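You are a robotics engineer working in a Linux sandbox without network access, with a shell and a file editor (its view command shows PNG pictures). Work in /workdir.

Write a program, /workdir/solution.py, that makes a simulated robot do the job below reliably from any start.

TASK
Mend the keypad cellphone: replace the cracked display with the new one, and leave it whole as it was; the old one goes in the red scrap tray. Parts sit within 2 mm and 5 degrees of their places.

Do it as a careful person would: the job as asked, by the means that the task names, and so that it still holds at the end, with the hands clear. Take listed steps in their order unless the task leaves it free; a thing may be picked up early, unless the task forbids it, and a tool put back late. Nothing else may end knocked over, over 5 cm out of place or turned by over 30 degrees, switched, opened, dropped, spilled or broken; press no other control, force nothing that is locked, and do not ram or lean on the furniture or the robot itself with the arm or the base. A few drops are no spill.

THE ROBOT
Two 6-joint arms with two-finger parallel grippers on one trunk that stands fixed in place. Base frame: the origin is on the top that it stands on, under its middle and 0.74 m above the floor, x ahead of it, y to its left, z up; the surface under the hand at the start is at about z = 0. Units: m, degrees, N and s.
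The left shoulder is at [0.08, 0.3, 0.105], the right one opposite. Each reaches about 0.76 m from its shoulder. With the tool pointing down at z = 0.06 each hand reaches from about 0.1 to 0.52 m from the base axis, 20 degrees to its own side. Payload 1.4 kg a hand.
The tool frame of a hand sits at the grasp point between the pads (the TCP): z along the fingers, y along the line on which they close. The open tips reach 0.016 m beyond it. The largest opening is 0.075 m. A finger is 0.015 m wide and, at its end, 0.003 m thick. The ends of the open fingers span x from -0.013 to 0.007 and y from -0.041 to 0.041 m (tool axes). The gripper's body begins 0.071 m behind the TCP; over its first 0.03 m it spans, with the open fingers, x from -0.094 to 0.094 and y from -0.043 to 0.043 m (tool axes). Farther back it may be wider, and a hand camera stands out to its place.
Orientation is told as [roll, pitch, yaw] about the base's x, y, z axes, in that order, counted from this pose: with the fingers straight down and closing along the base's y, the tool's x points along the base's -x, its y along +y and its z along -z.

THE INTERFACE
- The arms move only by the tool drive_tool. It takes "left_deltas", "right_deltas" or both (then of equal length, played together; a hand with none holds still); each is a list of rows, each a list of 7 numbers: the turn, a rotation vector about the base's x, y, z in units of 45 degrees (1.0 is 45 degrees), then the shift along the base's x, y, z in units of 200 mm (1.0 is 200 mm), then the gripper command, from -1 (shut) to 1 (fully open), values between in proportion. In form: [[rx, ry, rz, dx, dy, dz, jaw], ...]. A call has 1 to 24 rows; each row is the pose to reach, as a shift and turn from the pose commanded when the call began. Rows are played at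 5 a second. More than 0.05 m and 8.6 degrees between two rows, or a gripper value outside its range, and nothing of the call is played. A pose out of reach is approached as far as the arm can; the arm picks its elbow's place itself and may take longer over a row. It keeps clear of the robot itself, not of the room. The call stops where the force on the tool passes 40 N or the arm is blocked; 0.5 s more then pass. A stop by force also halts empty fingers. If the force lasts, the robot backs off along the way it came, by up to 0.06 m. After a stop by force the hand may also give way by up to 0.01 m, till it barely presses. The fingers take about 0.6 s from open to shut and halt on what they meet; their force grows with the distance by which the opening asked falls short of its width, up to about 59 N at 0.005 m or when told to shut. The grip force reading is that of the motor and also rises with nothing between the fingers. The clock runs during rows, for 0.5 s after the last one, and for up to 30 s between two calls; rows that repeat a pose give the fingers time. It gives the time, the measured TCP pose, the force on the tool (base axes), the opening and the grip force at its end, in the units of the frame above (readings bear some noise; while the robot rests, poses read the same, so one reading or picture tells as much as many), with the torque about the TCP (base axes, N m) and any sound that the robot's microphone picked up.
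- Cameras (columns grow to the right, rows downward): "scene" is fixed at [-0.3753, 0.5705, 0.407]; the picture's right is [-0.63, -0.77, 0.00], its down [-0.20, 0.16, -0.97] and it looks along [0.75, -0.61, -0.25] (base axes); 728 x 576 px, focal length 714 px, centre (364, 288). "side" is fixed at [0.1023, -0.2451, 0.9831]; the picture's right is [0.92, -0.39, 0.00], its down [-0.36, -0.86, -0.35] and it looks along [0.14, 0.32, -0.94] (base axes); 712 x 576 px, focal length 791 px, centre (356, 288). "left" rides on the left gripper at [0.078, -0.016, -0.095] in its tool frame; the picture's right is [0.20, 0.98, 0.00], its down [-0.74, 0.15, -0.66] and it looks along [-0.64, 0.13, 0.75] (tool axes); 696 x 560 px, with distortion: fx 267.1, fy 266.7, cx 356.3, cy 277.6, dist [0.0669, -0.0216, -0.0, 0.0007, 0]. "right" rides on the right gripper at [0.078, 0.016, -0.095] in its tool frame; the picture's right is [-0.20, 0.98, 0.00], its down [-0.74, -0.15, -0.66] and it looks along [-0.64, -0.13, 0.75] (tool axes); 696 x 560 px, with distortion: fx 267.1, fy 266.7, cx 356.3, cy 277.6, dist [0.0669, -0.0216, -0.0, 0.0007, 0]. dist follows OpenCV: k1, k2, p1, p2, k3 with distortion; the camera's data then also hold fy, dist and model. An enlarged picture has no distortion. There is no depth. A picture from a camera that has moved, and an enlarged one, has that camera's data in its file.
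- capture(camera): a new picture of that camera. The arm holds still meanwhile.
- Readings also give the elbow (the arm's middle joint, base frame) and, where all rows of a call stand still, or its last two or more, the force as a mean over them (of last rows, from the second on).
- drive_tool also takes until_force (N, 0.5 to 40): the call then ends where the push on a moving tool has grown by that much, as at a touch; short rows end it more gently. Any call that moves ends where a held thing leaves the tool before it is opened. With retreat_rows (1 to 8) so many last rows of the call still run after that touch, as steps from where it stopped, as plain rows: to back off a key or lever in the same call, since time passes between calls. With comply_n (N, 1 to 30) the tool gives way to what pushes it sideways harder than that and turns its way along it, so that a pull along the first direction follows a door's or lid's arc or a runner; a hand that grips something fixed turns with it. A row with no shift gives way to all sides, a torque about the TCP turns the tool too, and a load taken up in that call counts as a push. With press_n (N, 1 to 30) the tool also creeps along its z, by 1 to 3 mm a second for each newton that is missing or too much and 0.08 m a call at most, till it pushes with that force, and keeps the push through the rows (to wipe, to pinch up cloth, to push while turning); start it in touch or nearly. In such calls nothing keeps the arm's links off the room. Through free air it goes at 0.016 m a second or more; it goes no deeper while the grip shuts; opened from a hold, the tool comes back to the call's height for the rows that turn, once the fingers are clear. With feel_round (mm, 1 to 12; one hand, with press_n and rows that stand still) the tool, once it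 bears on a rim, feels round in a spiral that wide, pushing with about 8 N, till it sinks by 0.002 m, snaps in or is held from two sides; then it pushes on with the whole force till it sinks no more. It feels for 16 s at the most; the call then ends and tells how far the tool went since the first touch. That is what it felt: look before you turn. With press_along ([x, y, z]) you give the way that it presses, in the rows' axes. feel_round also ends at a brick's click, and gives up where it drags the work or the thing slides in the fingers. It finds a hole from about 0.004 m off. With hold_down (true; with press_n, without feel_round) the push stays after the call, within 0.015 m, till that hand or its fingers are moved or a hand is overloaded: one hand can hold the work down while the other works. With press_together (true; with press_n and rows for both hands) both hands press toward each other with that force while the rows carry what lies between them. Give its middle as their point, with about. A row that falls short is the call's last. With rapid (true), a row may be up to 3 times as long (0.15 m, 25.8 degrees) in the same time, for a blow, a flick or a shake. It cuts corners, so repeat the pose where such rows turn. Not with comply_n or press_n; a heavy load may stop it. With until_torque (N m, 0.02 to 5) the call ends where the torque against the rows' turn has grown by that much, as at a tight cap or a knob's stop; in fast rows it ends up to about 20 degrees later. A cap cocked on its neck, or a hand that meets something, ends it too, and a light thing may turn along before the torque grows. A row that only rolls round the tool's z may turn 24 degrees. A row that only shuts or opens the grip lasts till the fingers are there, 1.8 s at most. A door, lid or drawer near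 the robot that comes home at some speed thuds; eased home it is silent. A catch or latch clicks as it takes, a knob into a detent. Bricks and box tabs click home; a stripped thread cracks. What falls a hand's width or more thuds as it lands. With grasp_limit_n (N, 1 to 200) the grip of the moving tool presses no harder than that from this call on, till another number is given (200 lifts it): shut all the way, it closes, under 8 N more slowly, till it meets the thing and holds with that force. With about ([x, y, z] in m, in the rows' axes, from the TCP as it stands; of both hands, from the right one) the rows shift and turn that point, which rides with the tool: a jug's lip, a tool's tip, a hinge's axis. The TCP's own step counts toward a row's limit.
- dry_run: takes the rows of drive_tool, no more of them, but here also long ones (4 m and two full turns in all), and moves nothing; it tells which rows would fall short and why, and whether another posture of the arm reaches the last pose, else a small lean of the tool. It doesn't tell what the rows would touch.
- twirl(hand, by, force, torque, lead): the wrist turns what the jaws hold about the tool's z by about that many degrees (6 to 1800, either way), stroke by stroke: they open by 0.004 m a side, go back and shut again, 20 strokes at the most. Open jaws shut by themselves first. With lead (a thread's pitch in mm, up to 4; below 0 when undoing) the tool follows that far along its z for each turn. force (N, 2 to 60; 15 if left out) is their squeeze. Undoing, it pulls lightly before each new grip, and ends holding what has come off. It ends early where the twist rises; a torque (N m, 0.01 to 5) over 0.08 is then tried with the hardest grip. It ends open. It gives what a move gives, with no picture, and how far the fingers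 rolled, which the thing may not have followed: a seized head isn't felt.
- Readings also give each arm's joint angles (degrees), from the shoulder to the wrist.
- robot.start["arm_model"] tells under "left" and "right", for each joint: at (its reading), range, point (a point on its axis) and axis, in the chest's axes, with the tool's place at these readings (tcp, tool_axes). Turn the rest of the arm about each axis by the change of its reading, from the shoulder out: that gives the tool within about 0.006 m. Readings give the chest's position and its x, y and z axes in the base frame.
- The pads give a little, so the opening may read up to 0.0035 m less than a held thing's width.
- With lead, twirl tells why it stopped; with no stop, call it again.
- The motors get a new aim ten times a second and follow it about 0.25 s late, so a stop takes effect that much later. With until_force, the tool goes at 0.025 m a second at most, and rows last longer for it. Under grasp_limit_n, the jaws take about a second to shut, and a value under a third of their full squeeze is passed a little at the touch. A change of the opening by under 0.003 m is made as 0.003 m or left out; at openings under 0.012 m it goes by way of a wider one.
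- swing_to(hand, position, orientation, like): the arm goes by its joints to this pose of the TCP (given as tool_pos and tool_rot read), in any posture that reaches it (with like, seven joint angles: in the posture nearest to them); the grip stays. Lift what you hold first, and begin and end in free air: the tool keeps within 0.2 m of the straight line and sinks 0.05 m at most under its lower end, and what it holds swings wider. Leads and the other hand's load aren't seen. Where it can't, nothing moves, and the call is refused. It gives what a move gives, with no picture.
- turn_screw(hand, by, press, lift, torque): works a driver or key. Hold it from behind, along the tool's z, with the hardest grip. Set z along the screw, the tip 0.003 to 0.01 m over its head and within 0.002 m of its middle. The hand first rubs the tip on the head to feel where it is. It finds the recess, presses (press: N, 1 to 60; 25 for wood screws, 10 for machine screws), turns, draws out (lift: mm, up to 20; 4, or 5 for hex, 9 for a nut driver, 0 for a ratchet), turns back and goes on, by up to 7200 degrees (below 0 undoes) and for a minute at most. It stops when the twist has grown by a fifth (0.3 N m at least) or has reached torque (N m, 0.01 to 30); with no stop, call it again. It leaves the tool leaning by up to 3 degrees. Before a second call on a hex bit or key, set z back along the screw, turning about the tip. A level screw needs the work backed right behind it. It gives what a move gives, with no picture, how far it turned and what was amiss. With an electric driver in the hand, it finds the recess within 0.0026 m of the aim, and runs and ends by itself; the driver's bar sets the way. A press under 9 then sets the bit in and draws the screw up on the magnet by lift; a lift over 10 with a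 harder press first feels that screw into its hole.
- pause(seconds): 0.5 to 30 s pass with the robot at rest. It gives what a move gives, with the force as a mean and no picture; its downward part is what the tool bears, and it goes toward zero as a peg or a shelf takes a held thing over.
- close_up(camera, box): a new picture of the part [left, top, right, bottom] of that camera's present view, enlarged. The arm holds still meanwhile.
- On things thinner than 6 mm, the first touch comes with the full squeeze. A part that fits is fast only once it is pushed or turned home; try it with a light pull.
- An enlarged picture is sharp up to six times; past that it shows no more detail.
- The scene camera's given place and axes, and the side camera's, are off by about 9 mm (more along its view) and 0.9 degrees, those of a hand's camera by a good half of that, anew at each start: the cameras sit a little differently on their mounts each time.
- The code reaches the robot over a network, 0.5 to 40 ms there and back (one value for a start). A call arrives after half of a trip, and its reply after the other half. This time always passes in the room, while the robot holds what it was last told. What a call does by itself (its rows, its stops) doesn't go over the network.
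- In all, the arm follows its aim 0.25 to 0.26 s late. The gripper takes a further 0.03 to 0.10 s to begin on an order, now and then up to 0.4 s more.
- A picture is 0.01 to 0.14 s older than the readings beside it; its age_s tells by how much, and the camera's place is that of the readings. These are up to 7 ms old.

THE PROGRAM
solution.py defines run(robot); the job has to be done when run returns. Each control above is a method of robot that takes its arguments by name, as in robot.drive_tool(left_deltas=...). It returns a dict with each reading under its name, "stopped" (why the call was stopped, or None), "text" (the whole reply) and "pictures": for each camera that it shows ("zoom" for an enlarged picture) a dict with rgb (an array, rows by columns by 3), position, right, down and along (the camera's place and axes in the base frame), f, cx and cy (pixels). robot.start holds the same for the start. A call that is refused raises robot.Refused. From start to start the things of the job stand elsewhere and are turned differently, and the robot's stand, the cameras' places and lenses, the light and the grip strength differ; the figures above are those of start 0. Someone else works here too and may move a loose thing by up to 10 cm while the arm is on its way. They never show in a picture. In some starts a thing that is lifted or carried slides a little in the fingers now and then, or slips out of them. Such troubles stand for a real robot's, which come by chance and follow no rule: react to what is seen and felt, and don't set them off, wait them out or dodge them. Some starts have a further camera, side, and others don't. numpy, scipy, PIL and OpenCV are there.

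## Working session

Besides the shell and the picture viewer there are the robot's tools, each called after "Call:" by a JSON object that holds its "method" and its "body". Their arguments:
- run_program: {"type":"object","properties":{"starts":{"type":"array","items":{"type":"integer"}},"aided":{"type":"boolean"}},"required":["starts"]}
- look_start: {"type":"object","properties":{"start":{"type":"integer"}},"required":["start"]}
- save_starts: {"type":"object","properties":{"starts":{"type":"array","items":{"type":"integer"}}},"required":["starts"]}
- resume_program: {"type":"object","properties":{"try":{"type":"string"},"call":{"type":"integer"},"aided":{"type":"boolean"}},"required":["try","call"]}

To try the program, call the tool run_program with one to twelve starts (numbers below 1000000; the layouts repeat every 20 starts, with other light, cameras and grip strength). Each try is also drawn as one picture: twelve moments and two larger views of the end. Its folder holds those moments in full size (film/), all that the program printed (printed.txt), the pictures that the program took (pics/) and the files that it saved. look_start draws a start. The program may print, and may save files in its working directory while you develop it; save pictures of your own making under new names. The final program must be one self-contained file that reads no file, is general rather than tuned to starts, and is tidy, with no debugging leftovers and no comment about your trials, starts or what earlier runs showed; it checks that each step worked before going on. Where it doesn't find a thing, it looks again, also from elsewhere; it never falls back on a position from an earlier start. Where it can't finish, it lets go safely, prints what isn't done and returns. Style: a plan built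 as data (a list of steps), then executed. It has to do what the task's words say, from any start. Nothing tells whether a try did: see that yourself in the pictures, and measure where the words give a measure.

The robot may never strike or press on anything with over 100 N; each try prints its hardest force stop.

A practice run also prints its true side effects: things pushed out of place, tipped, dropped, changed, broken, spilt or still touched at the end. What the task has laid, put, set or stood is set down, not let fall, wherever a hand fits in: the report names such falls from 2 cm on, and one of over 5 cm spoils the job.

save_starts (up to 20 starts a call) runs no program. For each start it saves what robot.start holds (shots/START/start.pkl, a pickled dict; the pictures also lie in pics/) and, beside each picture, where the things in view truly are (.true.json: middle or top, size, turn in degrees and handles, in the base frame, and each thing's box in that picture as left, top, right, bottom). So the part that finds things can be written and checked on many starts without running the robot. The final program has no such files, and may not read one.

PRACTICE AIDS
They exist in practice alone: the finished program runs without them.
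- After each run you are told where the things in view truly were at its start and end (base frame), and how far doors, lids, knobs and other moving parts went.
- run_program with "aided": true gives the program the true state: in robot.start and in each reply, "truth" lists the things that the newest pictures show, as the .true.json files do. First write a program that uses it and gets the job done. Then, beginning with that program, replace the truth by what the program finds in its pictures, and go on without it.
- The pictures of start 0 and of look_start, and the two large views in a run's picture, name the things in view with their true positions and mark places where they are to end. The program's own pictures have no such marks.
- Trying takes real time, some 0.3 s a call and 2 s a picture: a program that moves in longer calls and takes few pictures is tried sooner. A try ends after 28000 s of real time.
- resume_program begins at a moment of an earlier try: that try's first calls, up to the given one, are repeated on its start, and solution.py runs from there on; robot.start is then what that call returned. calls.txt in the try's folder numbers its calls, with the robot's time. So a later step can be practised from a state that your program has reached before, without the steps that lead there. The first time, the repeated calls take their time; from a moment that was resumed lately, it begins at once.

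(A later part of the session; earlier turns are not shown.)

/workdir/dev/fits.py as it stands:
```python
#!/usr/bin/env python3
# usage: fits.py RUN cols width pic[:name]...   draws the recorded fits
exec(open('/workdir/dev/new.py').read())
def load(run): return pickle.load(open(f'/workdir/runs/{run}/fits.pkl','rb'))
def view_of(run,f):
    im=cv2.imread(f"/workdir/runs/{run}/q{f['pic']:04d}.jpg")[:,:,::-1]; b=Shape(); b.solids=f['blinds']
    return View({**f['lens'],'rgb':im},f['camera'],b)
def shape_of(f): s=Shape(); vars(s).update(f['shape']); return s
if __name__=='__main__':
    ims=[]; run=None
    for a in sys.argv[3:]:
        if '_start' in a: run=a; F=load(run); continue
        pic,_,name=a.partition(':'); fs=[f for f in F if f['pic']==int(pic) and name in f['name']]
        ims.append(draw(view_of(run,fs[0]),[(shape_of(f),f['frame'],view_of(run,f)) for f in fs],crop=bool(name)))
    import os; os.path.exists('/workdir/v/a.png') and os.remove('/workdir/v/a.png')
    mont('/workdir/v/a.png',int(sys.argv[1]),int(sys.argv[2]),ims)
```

```bash
cd /workdir/runs; grep -n "put_in new" 018_start17/log.txt | head -3; awk '/== put_in new/{f=1} f' 018_start17/log.txt | cut -c1-230 | sed -n 1,110p
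```

```text
232: 178 == put_in new display t=305.7
494: 325 == put_in new display t=531.9
731: 452 == put_in new display t=719.8
 178 == put_in new display t=305.7
 178 -- pick_up new display left t=305.7
 178 -- grasp left new display new display t=305.7
 179    r 5x[0.00 0.00 44.53 -0.00 0.00 0.00]  T [361.42 -158.23 80.63 -1.40 0.80 -86.20] F [0.0, 0.0, -1.6] gap 47.3  
 180    r 24x[-32.26 -169.17 46.64 1.34 -1.63 128.63]  T [330.32 -322.03 127.43 0.20 -0.40 41.60] F [2.7, 0.6, 0.4] gap 47.3  
 181    r 6x[-4.64 -8.11 2.73 -0.07 -0.05 7.54]  T [325.72 -330.83 130.13 0.10 -0.40 49.80] F [3.0, 1.2, 1.2] gap 47.3  
 182    l 24x[-135.97 -387.91 -49.61 0.33 2.73 -65.20]  T [191.40 -42.70 82.30 -1.90 0.00 -114.70] F [0.0, 0.4, 0.5] gap 41.2  
 183    l 2x[0.00 0.00 0.00 0.00 0.00 0.00]  T [191.30 -42.70 82.30 -1.90 0.10 -114.70] F [-0.5, 1.9, 0.1] gap 41.2  
 184   search q184 new display 0.98/138 moved [1.81 0.76 -0.14 -0.12 -0.50 0.07] at [189.58 -44.64 14.15 -2.33 -0.33 -114.31] 0.4s
 185    l 5x[-1.04 -2.14 -1.21 -0.21 0.57 0.39]  T [189.90 -43.40 81.90 -2.10 -0.10 -114.60] F [-0.3, 1.3, 0.7] gap 41.2  
 186    l 5x[1.00 -1.63 -34.37 -0.11 0.30 0.29]  T [190.90 -44.60 47.30 -2.60 -0.20 -114.20] F [-1.4, 1.9, 0.1] gap 41.2  
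 187   search q187 new display 1.00/138 moved [-0.18 2.49 0.24 -0.12 0.41 0.31] at [191.93 -45.51 14.29 -2.45 0.09 -114.02] 0.2s
 188    l 10x[1.76 -1.14 -9.52 0.14 -0.18 0.11]  T [192.20 -46.80 38.30 -2.40 0.00 -113.80] F [0.6, 0.7, 2.0] gap 41.2  
 189   track q189 new display 1.00/167 moved [0.14 -0.04 -0.22 0.00 0.07 -0.05] at [191.83 -45.62 14.07 -2.45 0.16 -114.07] 0.0s
 190    l 10x[0.16 0.61 -6.69 0.10 -0.01 -0.20]  T [192.60 -45.40 31.60 -2.50 0.10 -113.70] F [-1.8, 1.4, 0.8] gap 41.2  
 191   track q191 new display 1.00/138 moved [-0.21 0.77 0.29 -0.04 0.05 0.04] at [192.64 -45.75 14.33 -2.49 0.20 -114.03] 0.0s
 192    l 3x[0.00 0.00 0.00 0.00 0.00 0.00] {'grasp_limit_n': 20} T [192.60 -46.90 30.40 -2.40 0.00 -113.80] F [-1.7, 4.8, 0.8] gap 34.4  
 193    l 7x[0.08 1.13 15.99 0.00 0.00 0.00]  T [193.00 -45.90 42.70 -2.50 0.10 -113.70] F [0.5, -0.6, -2.6] gap 34.4  
 194   search q194 new display 1.00/130 moved [2.02 -0.17 0.87 1.34 0.05 -0.03] at [192.08 -46.50 27.50 -1.25 0.35 -113.96] 0.2s
 194 HOLD new display [-1.02 0.26 -2.19 -1.25 -0.26 0.26]
 194 -- guide_in new display t=333.6
 195    l 5x[-0.00 -0.00 24.39 -0.00 0.00 -0.00]  T [192.70 -45.60 67.30 -2.50 0.10 -113.80] F [-0.4, -1.0, -2.6] gap 34.4  
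 196    l 10x[113.84 97.39 -0.21 0.47 1.22 25.93]  SEAT [-2.08 -1.18 29.58 -0.32 0.29 -0.51] F [2.1, -3.3, -0.9] gap 34.4  
 197   search q197 new display 0.92/131 moved [0.69 0.14 -1.03 -0.09 -0.35 -0.03] at [305.80 52.01 52.47 -2.95 0.49 -88.68] 0.2s
 197   search q197 phone 0.96/472 moved [0.17 -1.44 0.68 -0.14 0.04 0.05] at [302.62 68.86 1.83 -2.67 0.62 -88.10] 0.8s
 198    l 5x[-1.46 -1.96 -1.61 -0.22 -0.19 0.57]  SEAT [-0.01 -1.20 27.03 -0.08 -0.22 -0.10] F [2.8, -3.9, 0.1] gap 34.4  
 199    l 5x[0.62 -0.47 -15.81 -0.12 0.01 0.07]  SEAT [0.65 0.28 13.30 0.12 -0.52 -0.11] F [0.4, 0.0, 2.3] gap 34.4  
 200   search q200 new display 0.99/130 moved [-0.63 -0.19 1.03 -0.31 0.12 0.03] at [305.07 50.52 38.92 -2.86 0.21 -88.16] 0.1s
 200   search q200 phone 0.95/480 moved [0.83 -0.31 -0.36 -0.00 0.04 -0.25] at [302.33 68.02 1.48 -2.67 0.65 -88.35] 0.6s
 201    l 10x[-0.79 -0.65 -10.76 0.37 -0.11 -0.12]  SEAT [0.74 -0.73 4.94 0.11 -0.15 0.48] F [0.5, 0.1, 2.3] gap 34.4  
 202   search q202 new display 1.00/129 moved [-0.17 0.15 0.28 0.58 0.07 0.28] at [303.61 49.17 29.48 -1.98 0.60 -87.58] 0.2s
 202   track q202 phone 0.92/483 moved [-1.00 1.50 -0.32 0.10 -0.05 0.29] at [303.78 69.07 1.10 -2.57 0.61 -88.05] 0.1s
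 202 MISS new display [1.57 -2.13 5.52 0.58 -0.03 0.47] hold [-0.85 0.21 -2.47 -1.42 -0.10 -0.02]
 203    l 10x[1.99 1.47 -1.44 -0.01 0.53 -0.40]  SEAT [0.08 -0.24 4.89 0.18 -0.15 0.97] F [-0.4, 0.3, 1.5] gap 34.4  
 204   search q204 new display 1.00/129 moved [0.07 0.04 -0.07 0.19 -0.13 0.03] at [305.45 50.66 28.71 -2.19 0.37 -87.04] 0.3s
 204   track q204 phone 0.92/486 moved [0.22 0.16 0.44 0.01 0.02 -0.13] at [303.97 68.84 1.53 -2.55 0.63 -88.19] 0.0s
 204 MISS new display [-0.08 -0.31 4.39 0.35 -0.30 1.13] hold [-0.90 0.22 -2.40 -1.61 0.03 -0.06]
 205    l 20x[-0.69 0.04 -10.37 0.00 0.00 0.00] {'until_force': 5} SEAT [-0.17 -0.79 1.66 0.35 -0.30 1.13] F [-2.3, 0.8, 1.5] gap 34.4 stopped in row 7 (left hand): the force on the tool changed by as much as was asked; the comman
 206    l 20x[-0.69 0.04 -10.37 0.00 0.00 0.00] {'until_force': 5} SEAT [-0.27 -0.68 1.67 0.35 -0.30 1.13] F [-1.0, 0.5, 1.1] gap 34.4 stopped in row 7 (left hand): the force on the tool changed by as much as was asked; the comman
 207   search q207 new display 1.00/129 moved [0.06 -0.03 -0.13 -0.07 -0.08 -0.06] at [304.92 50.80 25.88 -2.26 0.29 -87.10] 0.2s
 207   track q207 phone 0.93/484 moved [0.00 -0.38 0.10 0.02 -0.01 -0.02] at [303.60 68.83 1.65 -2.53 0.62 -88.20] 0.1s
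 207 MISS new display [-0.21 -0.32 1.44 0.27 -0.38 1.09] hold [-0.93 0.22 -2.26 -1.54 0.11 0.00]
 208    l 10x[0.33 -0.18 2.00 0.24 0.21 -1.06]  SEAT [-0.53 -1.06 3.01 -0.33 -0.03 0.00] F [2.0, -2.5, 0.1] gap 34.4  
 209   search q209 new display 1.00/129 moved [-0.05 -0.03 0.11 -0.14 0.09 -0.01] at [304.22 51.14 27.60 -3.00 0.68 -88.21] 0.2s
 209   track q209 phone 0.94/482 moved [-0.25 0.28 0.10 0.00 -0.01 0.09] at [303.88 69.09 1.74 -2.53 0.61 -88.11] 0.1s
 209 MISS new display [-0.33 -1.40 3.01 -0.47 0.08 -0.10] hold [-0.91 0.22 -2.38 -1.40 0.02 0.01]
 210    l 10x[1.11 -0.15 0.43 -0.03 -0.40 0.05]  SEAT [0.84 -0.97 4.34 0.04 0.19 -0.39] F [1.7, -1.3, 0.7] gap 34.4  
 211   search q211 new display 1.00/129 moved [0.00 0.03 -0.03 0.03 -0.02 0.07] at [304.77 49.97 28.86 -2.47 0.76 -88.45] 0.2s
 211   track q211 phone 0.93/485 moved [0.28 -0.18 0.21 0.05 -0.06 -0.05] at [303.72 68.80 1.95 -2.48 0.55 -88.16] 0.0s
 211 MISS new display [0.60 -0.72 4.08 0.02 0.23 -0.28] hold [-0.90 0.20 -2.35 -1.43 0.04 -0.05]
 212    l 10x[0.47 0.47 -0.16 -0.15 0.00 0.21]  SEAT [0.16 0.42 4.22 0.12 0.12 -0.08] F [1.6, -1.4, 1.1] gap 34.4  
 213   search q213 new display 1.00/129 moved [-0.05 -0.03 0.09 -0.11 0.06 -0.07] at [305.88 50.49 29.05 -2.48 0.72 -88.31] 0.2s
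 213   track q213 phone 0.93/485 moved [-0.11 0.24 -0.27 -0.07 0.06 0.06] at [303.94 68.93 1.67 -2.55 0.61 -88.10] 0.0s
 213 MISS new display [0.20 0.10 4.61 0.07 0.12 -0.21] hold [-0.87 0.20 -2.44 -1.32 -0.02 0.01]
 214    l 20x[-0.71 0.11 -10.58 0.00 0.00 0.00] {'until_force': 5} SEAT [-0.25 0.11 1.40 0.27 0.02 -0.21] F [-1.7, 1.6, 1.6] gap 34.4 stopped in row 12 (left hand): the force on the tool changed by as much as was asked; the comman
 215    l 20x[-0.71 0.11 -10.58 0.00 0.00 0.00] {'until_force': 5} SEAT [-0.51 0.49 1.51 0.17 -0.08 -0.11] F [1.1, -2.6, 3.4] gap 34.4 stopped in row 4 (left hand): the force on the tool changed by as much as was asked; the comman
 216   search q216 new display 0.99/129 moved [0.00 0.00 -0.01 -0.00 -0.06 -0.00] at [306.11 51.24 25.95 -2.38 0.46 -88.21] 0.1s
 216   track q216 phone 0.92/484 moved [-0.35 0.43 -0.04 0.01 -0.03 0.05] at [304.36 69.30 1.61 -2.54 0.58 -88.05] 0.1s
 216 MISS new display [-0.14 0.05 1.54 0.16 -0.11 -0.16] hold [-0.86 0.19 -2.43 -1.32 0.04 0.01]
 217    l 10x[0.05 -0.10 1.91 0.06 0.10 0.10]  SEAT [-0.50 -0.08 5.04 -0.15 -0.01 -0.06] F [-0.2, -0.8, 1.3] gap 34.4  
 218   search q218 new display 1.00/129 moved [0.00 0.01 -0.01 0.21 0.05 0.03] at [306.14 51.56 29.44 -2.48 0.62 -88.08] 0.2s
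 218   track q218 phone 0.93/488 moved [0.64 -0.69 -0.24 -0.01 0.04 -0.16] at [303.69 68.63 1.40 -2.54 0.61 -88.22] 0.0s
 218 MISS new display [-1.16 0.66 5.28 0.07 0.00 0.14] hold [-0.87 0.24 -2.43 -1.52 -0.02 -0.02]
 219    l 10x[-0.46 -0.95 -1.08 -0.01 0.03 -0.08]  SEAT [0.28 0.16 4.37 0.07 -0.19 -0.07] F [-0.2, -0.7, 0.7] gap 34.4  
 220   search q220 new display 0.99/129 moved [-0.01 -0.01 0.01 -0.07 0.01 0.03] at [305.62 50.12 28.55 -2.54 0.43 -88.26] 0.3s
 220   track q220 phone 0.93/486 moved [-0.02 0.07 0.14 -0.05 -0.03 -0.02] at [303.76 68.66 1.54 -2.59 0.58 -88.24] 0.1s
 220 MISS new display [0.31 0.06 4.23 0.05 -0.15 -0.03] hold [-0.86 0.24 -2.43 -1.46 -0.02 -0.04]
 221    l 20x[-0.72 0.05 -10.20 0.00 0.00 0.00] {'until_force': 5} SEAT [0.24 0.32 2.03 0.25 -0.16 0.07] F [-0.2, 0.2, 0.5] gap 34.4 stopped in row 10 (left hand): the force on the tool changed by as much as was asked; the command
 222    l 20x[-0.72 0.05 -10.20 0.00 0.00 0.00] {'until_force': 5} SEAT [0.54 0.31 2.04 0.25 -0.16 0.07] F [-1.0, 0.2, 0.3] gap 34.4 stopped in row 9 (left hand): the force on the tool changed by as much as was asked; the commande
 223   search q223 new display 0.99/129 moved [0.01 0.03 0.02 0.10 -0.04 0.06] at [305.81 49.91 26.37 -2.24 0.39 -88.10] 0.2s
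 223   track q223 phone 0.93/485 moved [-0.12 -0.07 0.46 0.11 0.08 0.11] at [303.70 68.78 2.00 -2.48 0.66 -88.13] 0.1s
 223 MISS new display [0.64 0.43 1.62 0.24 -0.28 0.03] hold [-0.86 0.23 -2.45 -1.56 0.02 -0.10]
 224    l 10x[-0.16 0.33 1.85 0.19 0.18 -0.02]  SEAT [-0.25 -0.26 4.68 -0.05 0.23 -0.15] F [-1.0, -0.6, 1.4] gap 34.4  
 225   search q225 new display 1.00/129 moved [0.00 -0.00 -0.06 -0.15 0.07 -0.01] at [305.22 50.74 29.41 -2.68 0.95 -88.31] 0.3s
 225   track q225 phone 0.93/484 moved [-0.36 0.15 -0.59 -0.11 -0.01 -0.04] at [303.81 69.15 1.42 -2.59 0.65 -88.18] 0.1s
 225 MISS new display [0.12 -0.45 5.21 -0.09 0.31 -0.12] hold [-0.88 0.19 -2.39 -1.42 -0.05 -0.09]
 226    l 20x[-0.81 0.15 -11.18 0.00 0.00 0.00] {'until_force': 5} SEAT [0.47 -0.01 1.93 -0.09 0.30 -0.02] F [-0.1, -0.3, 1.7] gap 34.4 stopped in row 10 (left hand): the force on the tool changed by as much as was asked; the comm
 227    l 20x[-0.81 0.15 -11.18 0.00 0.00 0.00] {'until_force': 5} SEAT [0.88 -0.43 1.92 -0.09 0.21 -0.13] F [-1.1, -0.9, 1.0] gap 34.4 stopped in row 6 (left hand): the force on the tool changed by as much as was asked; the comma
 228   search q228 new display 1.00/129 moved [0.05 -0.01 -0.05 0.04 -0.12 -0.04] at [305.11 49.97 26.06 -2.65 0.73 -88.34] 0.2s
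 228   track q228 phone 0.93/484 moved [0.41 -0.37 0.29 0.02 -0.04 -0.03] at [303.47 68.72 1.72 -2.57 0.61 -88.20] 0.0s
 228 MISS new display [0.53 -0.06 1.56 -0.07 0.12 -0.14] hold [-0.90 0.21 -2.35 -1.45 0.07 -0.06]
 229    l 10x[0.06 0.34 1.89 -0.06 -0.04 0.08]  SEAT [-0.18 0.04 3.76 -0.17 0.11 0.06] F [0.2, -0.6, 1.0] gap 34.4  
 230   search q230 new display 0.99/129 moved [0.06 0.03 -0.07 0.09 -0.04 0.03] at [305.32 50.60 28.19 -2.66 0.69 -88.11] 0.1s
 230   track q230 phone 0.94/484 moved [0.04 0.26 0.15 0.05 -0.03 0.09] at [303.74 68.69 1.86 -2.52 0.59 -88.10] 0.0s
 230 MISS new display [-0.15 -0.19 3.54 -0.13 0.10 -0.00] hold [-0.95 0.21 -2.28 -1.54 0.11 -0.08]
 231    l 20x[-0.70 0.11 -9.51 0.00 0.00 0.00] {'until_force': 5} SEAT [-0.34 -0.47 1.52 -0.03 0.10 -0.10] F [-1.6, 1.8, 0.9] gap 34.4 stopped in row 8 (left hand): the force on the tool changed by as much as was asked; the comman
 232    l 20x[-0.70 0.11 -9.51 0.00 0.00 0.00] {'until_force': 5} SEAT [-0.24 -0.57 1.51 -0.03 0.10 -0.10] F [-1.6, 2.7, 0.0] gap 34.4 stopped in row 6 (left hand): the force on the tool changed by as much as was asked; the comman
 233   search q233 new display 0.99/129 moved [-0.00 -0.04 0.03 -0.14 0.03 -0.05] at [304.81 50.71 26.22 -2.70 0.72 -88.26] 0.2s
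 233   track q233 phone 0.93/483 moved [0.14 -0.25 0.02 0.01 0.07 -0.13] at [303.49 68.54 1.89 -2.52 0.66 -88.24] 0.0s
 233 MISS new display [-0.41 -0.31 1.54 -0.18 0.06 -0.02] hold [-0.96 0.21 -2.31 -1.40 0.08 -0.03]
 234    l 10x[0.22 -0.24 1.89 -0.03 -0.11 0.01]  SEAT [-0.06 -0.21 6.46 -0.08 -0.34 -0.04] F [-1.3, 0.1, 0.2] gap 34.4  
 235   search q235 new display 1.00/129 moved [-0.10 0.02 0.11 0.22 0.12 0.08] at [305.16 50.40 31.23 -2.37 0.45 -88.18] 0.3s
 235   track q235 phone 0.92/486 moved [-0.44 0.13 -0.44 -0.07 -0.10 0.06] at [303.59 68.99 1.45 -2.58 0.56 -88.17] 0.1s
 235 MISS new display [0.34 -0.38 6.97 0.21 -0.11 -0.02] hold [-0.89 0.25 -2.42 -1.63 -0.04 -0.12]
 236    l 20x[-0.91 0.06 -12.94 0.00 0.00 0.00] {'until_force': 5} SEAT [0.25 -0.43 1.96 0.31 -0.01 -0.02] F [-4.0, 2.5, -0.2] gap 34.4 stopped in row 13 (left hand): the force on the tool changed by as much as was asked; the comm
 237    l 20x[-0.91 0.06 -12.94 0.00 0.00 0.00] {'until_force': 5} SEAT [0.17 -0.11 1.68 0.31 -0.01 -0.02] F [-2.2, 2.7, 1.0] gap 34.4 stopped in row 6 (left hand): the force on the tool changed by as much as was asked; the comman
 238   search q238 new display 0.99/129 moved [0.11 0.02 -0.16 -0.13 -0.16 -0.04] at [305.20 50.52 25.77 -2.40 0.38 -88.22] 0.3s
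 238   track q238 phone 0.93/485 moved [-0.02 0.22 0.10 0.10 0.11 -0.03] at [303.82 69.01 1.55 -2.48 0.67 -88.20] 0.1s
 238 MISS new display [0.24 -0.26 1.45 0.09 -0.29 -0.03] hold [-0.95 0.19 -2.26 -1.50 0.12 -0.08]
 239    l 10x[0.22 0.08 2.00 0.21 0.05 0.01]  SEAT [0.80 0.71 5.30 0.29 0.22 -0.11] F [-1.0, 0.9, 0.9] gap 34.4  
 240   search q240 new display 1.00/129 moved [-0.12 -0.06 0.11 0.03 0.16 0.01] at [306.29 50.07 29.68 -2.17 1.05 -88.31] 0.2s
 240   track q240 phone 0.93/487 moved [-0.07 -0.16 -0.30 -0.06 -0.02 0.14] at [303.64 69.08 1.25 -2.54 0.65 -88.06] 0.1s
 240 MISS new display [0.76 0.73 5.71 0.37 0.40 -0.24] hold [-0.88 0.26 -2.37 -1.53 -0.04 -0.09]
 241    l 10x[-0.53 0.64 -1.51 -0.33 0.28 0.19]  SEAT [-0.65 0.20 3.98 -0.23 0.09 0.05] F [-0.3, -1.3, 1.6] gap 34.4  
 242   search q242 new display 0.99/129 moved [0.10 0.04 -0.04 -0.02 -0.12 -0.00] at [305.68 51.38 27.95 -2.79 0.63 -88.01] 0.2s
 242   track q242 phone 0.94/483 moved [0.13 0.25 0.26 -0.04 -0.05 -0.11] at [303.91 68.96 1.50 -2.58 0.60 -88.16] 0.1s
 242 MISS new display [-0.65 0.00 3.66 -0.21 0.02 0.15] hold [-0.95 0.22 -2.33 -1.51 0.08 -0.08]
 243    l 20x[-0.73 0.09 -9.63 0.00 0.00 0.00] {'until_force': 5} SEAT [-0.92 -0.20 1.85 -0.21 -0.08 0.15] F [0.7, -0.4, 1.3] gap 34.4 stopped in row 8 (left hand): the force on the tool changed by as much as was asked; the comman
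 244    l 20x[-0.73 0.09 -9.63 0.00 0.00 0.00] {'until_force': 5} SEAT [-0.72 -0.41 1.84 -0.21 -0.08 0.15] F [-1.4, 0.5, 1.8] gap 34.4 stopped in row 8 (left hand): the force on the tool changed by as much as was asked; the comman
 245   search q245 new display 1.00/130 moved [-0.01 -0.06 -0.01 -0.07 -0.02 -0.11] at [305.12 51.47 26.15 -2.86 0.50 -88.12] 0.2s
```

```bash
cd /workdir/runs; for s in 017_start0 018_start1 018_start4 018_start6 018_start9 018_start10 018_start12 018_start16; do echo $s; awk '/MISS/{l=$0} /SEATED/{print l; print $0}' $s/log.txt | cut -c1-140; done
```

```text
017_start0
 210 MISS new display [0.22 0.29 -0.84 0.14 -0.44 0.31] hold [-0.05 -0.59 -0.01 1.22 0.68 -0.12]
 213 SEATED new display True [0.14 0.28 -0.73 0.14 -0.50 0.27]
 241 MISS board [0.48 -0.04 0.31 0.02 0.00 0.36] hold [-0.04 0.04 -1.79 -0.06 -0.19 -0.05]
 244 SEATED board True [0.49 -0.10 0.13 0.03 0.04 0.28]
 274 MISS chassis [-0.31 0.12 1.33 -0.15 0.07 -0.11] hold [0.13 0.01 0.17 0.15 0.12 0.08]
 278 SEATED chassis True [-0.03 -0.08 0.02 0.12 0.15 -0.21]
 309 MISS battery [0.08 0.33 0.13 0.37 -0.12 0.02] hold [-0.63 -0.08 0.72 -0.23 0.87 -0.37]
 312 SEATED battery True [0.08 0.24 0.06 0.31 -0.33 -0.28]
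 342 MISS back cover [-0.21 0.03 1.09 0.19 -0.16 0.29] hold [-0.10 -0.21 -0.06 0.97 0.25 0.03]
 346 SEATED back cover True [0.08 0.06 -0.27 0.58 -0.06 0.33]
018_start1
 178 MISS new display [0.23 -0.12 1.02 -0.07 -0.19 -0.32] hold [-0.51 0.33 -1.58 -1.66 -0.12 -0.14]
 181 SEATED new display True [-0.08 -0.22 0.47 -0.01 0.06 -0.29]
 211 MISS board [0.06 0.32 0.22 0.29 -0.01 0.29] hold [-0.10 -0.12 0.04 0.44 0.18 0.12]
 214 SEATED board True [0.06 0.26 0.18 0.08 0.01 0.22]
 244 MISS chassis [0.16 0.29 1.22 0.00 0.17 -0.09] hold [0.70 -0.10 -0.16 0.32 -0.07 0.37]
 249 SEATED chassis True [-0.02 -0.10 0.07 -0.10 0.01 -0.06]
 279 MISS battery [0.13 0.10 0.28 0.11 -0.23 0.22] hold [-1.00 0.06 0.30 -0.83 1.08 -0.29]
 282 SEATED battery True [-0.13 -0.16 0.71 -0.02 0.16 -0.45]
 310 MISS back cover [-0.18 -0.47 1.34 0.06 0.06 0.08] hold [-1.48 -0.39 0.71 1.67 -0.64 0.18]
 315 SEATED back cover True [-0.04 -0.07 0.11 -0.73 -0.04 0.09]
018_start4
 197 MISS new display [-0.05 -0.11 0.67 -0.39 -0.25 -0.37] hold [-0.59 0.05 -1.74 -0.21 0.01 -0.08]
 200 SEATED new display True [-0.32 -0.20 0.93 0.09 0.26 -0.51]
 228 MISS board [-0.68 -0.41 0.30 0.03 -0.03 0.23] hold [0.08 0.31 -0.08 -1.14 -0.27 0.05]
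 231 SEATED board True [-0.67 -0.39 0.25 0.62 -0.00 0.24]
 259 MISS chassis [0.08 0.35 1.08 0.13 -0.00 -0.08] hold [1.04 0.07 -0.13 -0.18 -0.40 0.30]
 264 SEATED chassis True [-0.04 -0.07 -0.07 0.06 0.03 -0.01]
 299 MISS battery [0.11 0.28 0.33 0.19 -0.39 0.29] hold [0.71 0.02 -0.83 -0.33 -0.56 -0.38]
 302 SEATED battery True [-0.19 0.14 0.86 -0.00 0.24 -0.13]
 332 MISS back cover [-0.45 -0.03 0.95 -0.31 -0.16 0.04] hold [-0.21 0.27 -0.14 -1.18 0.89 -0.06]
 337 SEATED back cover True [0.04 0.05 -0.20 -0.18 -0.32 0.11]
018_start6
 231 MISS new display [-0.11 0.13 -0.04 0.04 0.41 -0.07] hold [-0.67 0.20 -0.68 -1.32 -0.44 0.19]
 234 SEATED new display True [-0.04 -0.37 -0.11 0.03 0.10 -0.02]
 268 MISS board [0.30 0.41 1.78 0.18 0.13 -0.10] hold [-0.59 0.37 -2.25 -2.02 0.14 0.27]
 271 SEATED board True [0.35 0.23 0.22 0.18 0.13 -0.03]
 305 MISS chassis [0.16 0.26 1.36 -0.08 -0.02 0.12] hold [0.49 -0.14 -0.71 0.33 -0.13 0.17]
 309 SEATED chassis True [0.01 -0.13 0.11 0.18 -0.01 0.04]
 355 MISS battery [0.14 0.12 0.21 -0.09 -0.21 0.05] hold [0.06 -0.14 0.56 -0.31 0.62 -0.74]
 358 SEATED battery True [-0.04 -0.09 0.32 0.13 0.11 -0.53]
 392 MISS back cover [-0.47 -0.19 1.39 -0.05 0.06 0.21] hold [-0.53 -0.13 -0.02 0.27 0.04 0.10]
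 396 SEATED back cover True [-0.03 -0.10 0.20 0.11 0.02 0.20]
018_start9
 210 MISS new display [0.24 0.32 -0.30 0.08 -0.16 0.28] hold [0.89 -0.16 -0.05 -0.07 0.26 -0.01]
 213 SEATED new display True [0.20 0.29 -0.42 -0.02 -0.11 0.22]
 261 MISS board [-0.19 0.05 1.11 0.13 -0.19 0.02] hold [-0.49 -0.51 -1.61 2.17 -0.16 -0.14]
 264 SEATED board True [-0.13 0.06 0.01 -0.17 0.05 -0.03]
 290 MISS chassis [-0.28 0.22 1.27 -0.10 0.11 0.14] hold [0.90 0.01 -0.26 0.17 -0.39 0.14]
 294 SEATED chassis True [0.00 -0.12 0.01 0.05 0.10 0.03]
 324 MISS battery [-0.28 -0.36 1.35 -0.19 0.85 -1.13] hold [-0.81 0.12 0.68 0.48 -0.18 0.12]
 327 SEATED battery True [-0.02 -0.07 0.06 0.21 -0.09 -0.28]
 367 MISS back cover [-0.20 0.25 1.26 -0.12 0.04 -0.10] hold [-0.82 0.30 -0.34 -1.13 0.33 0.35]
 372 SEATED back cover True [-0.01 -0.12 0.15 -0.28 0.03 -0.10]
018_start10
 231 MISS new display [0.31 0.31 0.76 0.22 -0.15 -0.05] hold [0.24 0.14 -0.58 -0.88 -0.11 -0.19]
 234 SEATED new display True [0.00 0.20 0.46 -0.00 0.12 -0.08]
 264 MISS board [0.32 0.22 0.43 -0.28 -0.00 -0.08] hold [0.43 0.32 -0.10 -1.37 -0.06 -0.15]
 267 SEATED board True [0.33 0.21 0.34 0.15 -0.04 -0.08]
 297 MISS chassis [-0.32 0.17 1.30 0.03 0.05 -0.06] hold [0.22 0.01 0.02 0.16 -0.25 0.09]
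 302 SEATED chassis True [-0.01 -0.07 0.06 -0.09 0.02 -0.10]
 328 MISS battery [0.27 -0.19 0.23 -0.10 -0.10 -0.02] hold [0.13 0.12 -0.35 0.04 0.42 0.16]
 331 SEATED battery True [0.18 -0.06 0.44 0.06 0.01 0.11]
 361 MISS back cover [0.22 0.24 1.38 -0.15 -0.07 0.14] hold [-0.02 -0.68 -0.38 2.83 0.40 0.34]
 366 SEATED back cover True [-0.04 -0.01 0.11 -0.21 -0.07 0.25]
018_start12
 215 MISS new display [0.40 0.24 0.15 0.20 0.09 -0.08] hold [-0.90 0.26 -1.06 -1.63 0.07 -0.29]
 218 SEATED new display True [0.05 0.07 0.30 0.00 0.10 -0.33]
 256 MISS board [-0.38 0.14 0.11 0.25 0.06 0.14] hold [0.05 0.14 -0.63 -0.61 0.01 0.05]
 259 SEATED board True [-0.38 0.13 0.11 0.15 0.08 0.12]
 289 MISS chassis [0.25 0.12 1.72 -0.04 0.85 0.06] hold [-0.46 -0.00 -0.14 0.12 -0.70 0.15]
 294 SEATED chassis True [-0.05 -0.07 0.08 -0.07 0.10 0.07]
 322 MISS battery [0.31 0.29 0.27 -0.14 0.12 0.24] hold [0.04 -0.03 -0.23 -0.23 0.59 -0.36]
 325 SEATED battery True [0.03 0.05 0.52 0.07 0.14 -0.21]
 355 MISS back cover [-0.38 -0.20 1.31 -0.01 -0.29 -0.17] hold [-1.17 -0.23 0.89 1.02 -0.32 0.09]
 360 SEATED back cover True [-0.02 -0.03 0.09 -0.32 -0.02 -0.11]
018_start16
 222 MISS new display [0.30 -0.18 0.19 -0.11 0.47 -0.26] hold [-1.77 -0.04 -1.62 0.01 0.17 -0.02]
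 225 SEATED new display True [0.40 -0.08 -0.22 0.17 -0.12 -0.08]
 253 MISS board [0.23 0.12 0.19 0.43 -0.08 -0.47] hold [-0.34 -0.43 -0.47 1.84 -0.09 -0.17]
 256 SEATED board True [0.26 0.12 0.11 0.07 -0.09 -0.43]
 282 MISS chassis [-0.35 -0.20 1.43 0.41 0.34 -0.11] hold [-0.66 0.05 -0.31 -0.23 -1.12 0.06]
 286 SEATED chassis True [0.00 -0.17 0.04 0.12 -0.00 -0.13]
 324 MISS battery [0.19 0.14 0.54 0.39 -0.54 0.19] hold [0.55 0.00 1.15 0.02 0.58 -0.10]
 327 SEATED battery True [0.24 0.17 0.07 0.31 -0.17 0.19]
 359 MISS back cover [-0.07 0.12 1.59 0.01 -0.23 0.17] hold [-0.96 -0.59 -0.20 2.53 0.34 0.33]
 363 SEATED back cover True [-0.05 -0.17 0.15 -0.10 -0.05 0.12]
```

```bash
cd /workdir/runs; grep "truth" 018_start17/log.txt | tail -4 | cut -c1-600; grep "truth" 018_start4/log.txt | sed -n 7,8p | cut -c1-600; grep -c . 018_start17/log.txt; grep "MISS new" 018_start17/log.txt | awk '{print $1,$7,$8}' | tr '\n' ';' | cut -c1-1500
```

```text
 705 truth new display [305.0, 41.0, 49.0] -90.0 0; grey chassis [304.0, 442.0, 6.0] -90.0 0; red back cover [374.0, 286.0, 10.0] 90.0 0; spare part rest [189.0, -57.0, 6.0] -116.0 0; red scrap tray [369.0, -170.0, 13.0] -90.0 0; ribbed parts rest [300.0, 285.0, 6.0] -90.0 0
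 833 truth new display [304.0, 42.0, 27.0] -90.0 0; grey chassis [304.0, 442.0, 6.0] -90.0 0; red back cover [374.0, 286.0, 10.0] 90.0 0; spare part rest [189.0, -57.0, 6.0] -116.0 0; red scrap tray [369.0, -170.0, 13.0] -90.0 0; ribbed parts rest [300.0, 285.0, 6.0] -90.0 0
 834 truth new display [305.0, 41.0, 49.0] -90.0 0; grey chassis [304.0, 442.0, 6.0] -90.0 0; red back cover [374.0, 286.0, 10.0] 90.0 0; spare part rest [189.0, -57.0, 6.0] -116.0 0; red scrap tray [369.0, -170.0, 13.0] -90.0 0; ribbed parts rest [300.0, 285.0, 6.0] -90.0 0
 966 truth new display [305.0, 42.0, 27.0] -90.0 0; grey chassis [304.0, 442.0, 6.0] -90.0 0; red back cover [374.0, 286.0, 10.0] 90.0 0; spare part rest [189.0, -57.0, 6.0] -116.0 0; red scrap tray [369.0, -170.0, 13.0] -90.0 0; ribbed parts rest [300.0, 285.0, 6.0] -90.0 0
 163 truth new display [124.0, 1.0, 14.0] -91.0 0; grey chassis [152.0, 153.0, 6.0] -90.0 0; red back cover [326.0, 336.0, 10.0] -90.0 0; cracked display [289.0, -107.0, 6.0] -93.0 0; red scrap tray [315.0, -120.0, 13.0] -90.0 0; ribbed parts rest [250.0, 335.0, 6.0] -90.0 0; spare part rest [124.0, 1.0, 6.0] -91.0 0
 167 truth new display [124.0, 1.0, 14.0] -91.0 0; grey chassis [152.0, 153.0, 6.0] -90.0 0; red back cover [326.0, 336.0, 10.0] -90.0 0; cracked display [289.0, -107.0, 6.0] -93.0 0; red scrap tray [315.0, -120.0, 13.0] -90.0 0; ribbed parts rest [250.0, 335.0, 6.0] -90.0 0; spare part rest [124.0, 1.0, 6.0] -91.0 0
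1686
202 5.52 0.58;204 4.39 0.35;207 1.44 0.27;209 3.01 -0.47;211 4.08 0.02;213 4.61 0.07;216 1.54 0.16;218 5.28 0.07;220 4.23 0.05;223 1.62 0.24;225 5.21 -0.09;228 1.56 -0.07;230 3.54 -0.13;233 1.54 -0.18;235 6.97 0.21;238 1.45 0.09;240 5.71 0.37;242 3.66 -0.21;245 1.59 -0.23;247 3.14 -0.09;249 3.27 0.27;251 3.79 -0.13;254 1.76 -0.11;256 2.99 -0.47;258 1.65 -0.10;260 3.28 -0.35;263 1.60 -0.09;265 3.88 -0.17;268 1.65 -0.11;270 4.23 -0.11;273 1.55 -0.11;275 4.66 -0.08;278 1.50 0.09;280 4.39 -0.10;283 1.54 0.26;285 3.90 -0.31;288 1.57 -0.03;290 6.55 0.05;292 2.65 -0.24;294 1.59 -0.08;296 5.51 0.02;299 1.50 -0.26;301 3.13 0.09;304 1.52 0.15;306 4.92 -0.15;309 1.58 -0.14;311 4.43 0.11;314 2.09 0.22;316 3.65 -0.39;319 1.67 -0.25;321 3.69 0.16;324 1.52 0.24;333 4.41 -0.20;335 4.11 0.30;337 2.78 -0.14;339 2.23 -0.12;341 3.53 -0.17;344 1.52 -0.00;346 5.04 0.10;348 3.46 -0.08;350 4.45 0.08;353 1.67 0.27;355 5.31 -0.49;358 1.78 -0.15;360 4.72 -0.24;363 1.66 -0.42;365 4.37 0.13;367 4.41 0.21;370 1.50 0.08;372 5.13 0.42;374 3.20 -0.32;377 1.59 -0.10;379 3.95 -0.32;382 1.67 -0.14;384 4.66 -0.16;387 1.65 -0.19;389 6.81 0.28;391 2.58 -0.27;393 1.46 -0.10;395 4.20 -0.17;398 1.67 0.06;400 5.03 -0.06;402 4.85 0.09;405 1.48 0.01;407 4.78 -0.08;410 1.60 -0.11;412 5.70 0.27;415 1.42 0.20;417 5.50 -0.28;420 1.65 -0.36;422 3.98 -0.03;425 1.47 0.05;427 3.61 -0.14;430 1.68 0.45;432 2.63 -0.46;434 3.39 0.12;437 1.67 0.18;439 2.79 -0.26;441 1.69 -0.06;443 5.31 -0.07;446 1.62 -0.11;448 5.33 0.14;451 1.53 0.2
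```

```bash
cd /workdir; python3 dev/fits.py 2 700 018_start17 216:new 238:new 018_start4 197:new 200:new 017_start0 210:new 213:new
```

```text
(no output)
```

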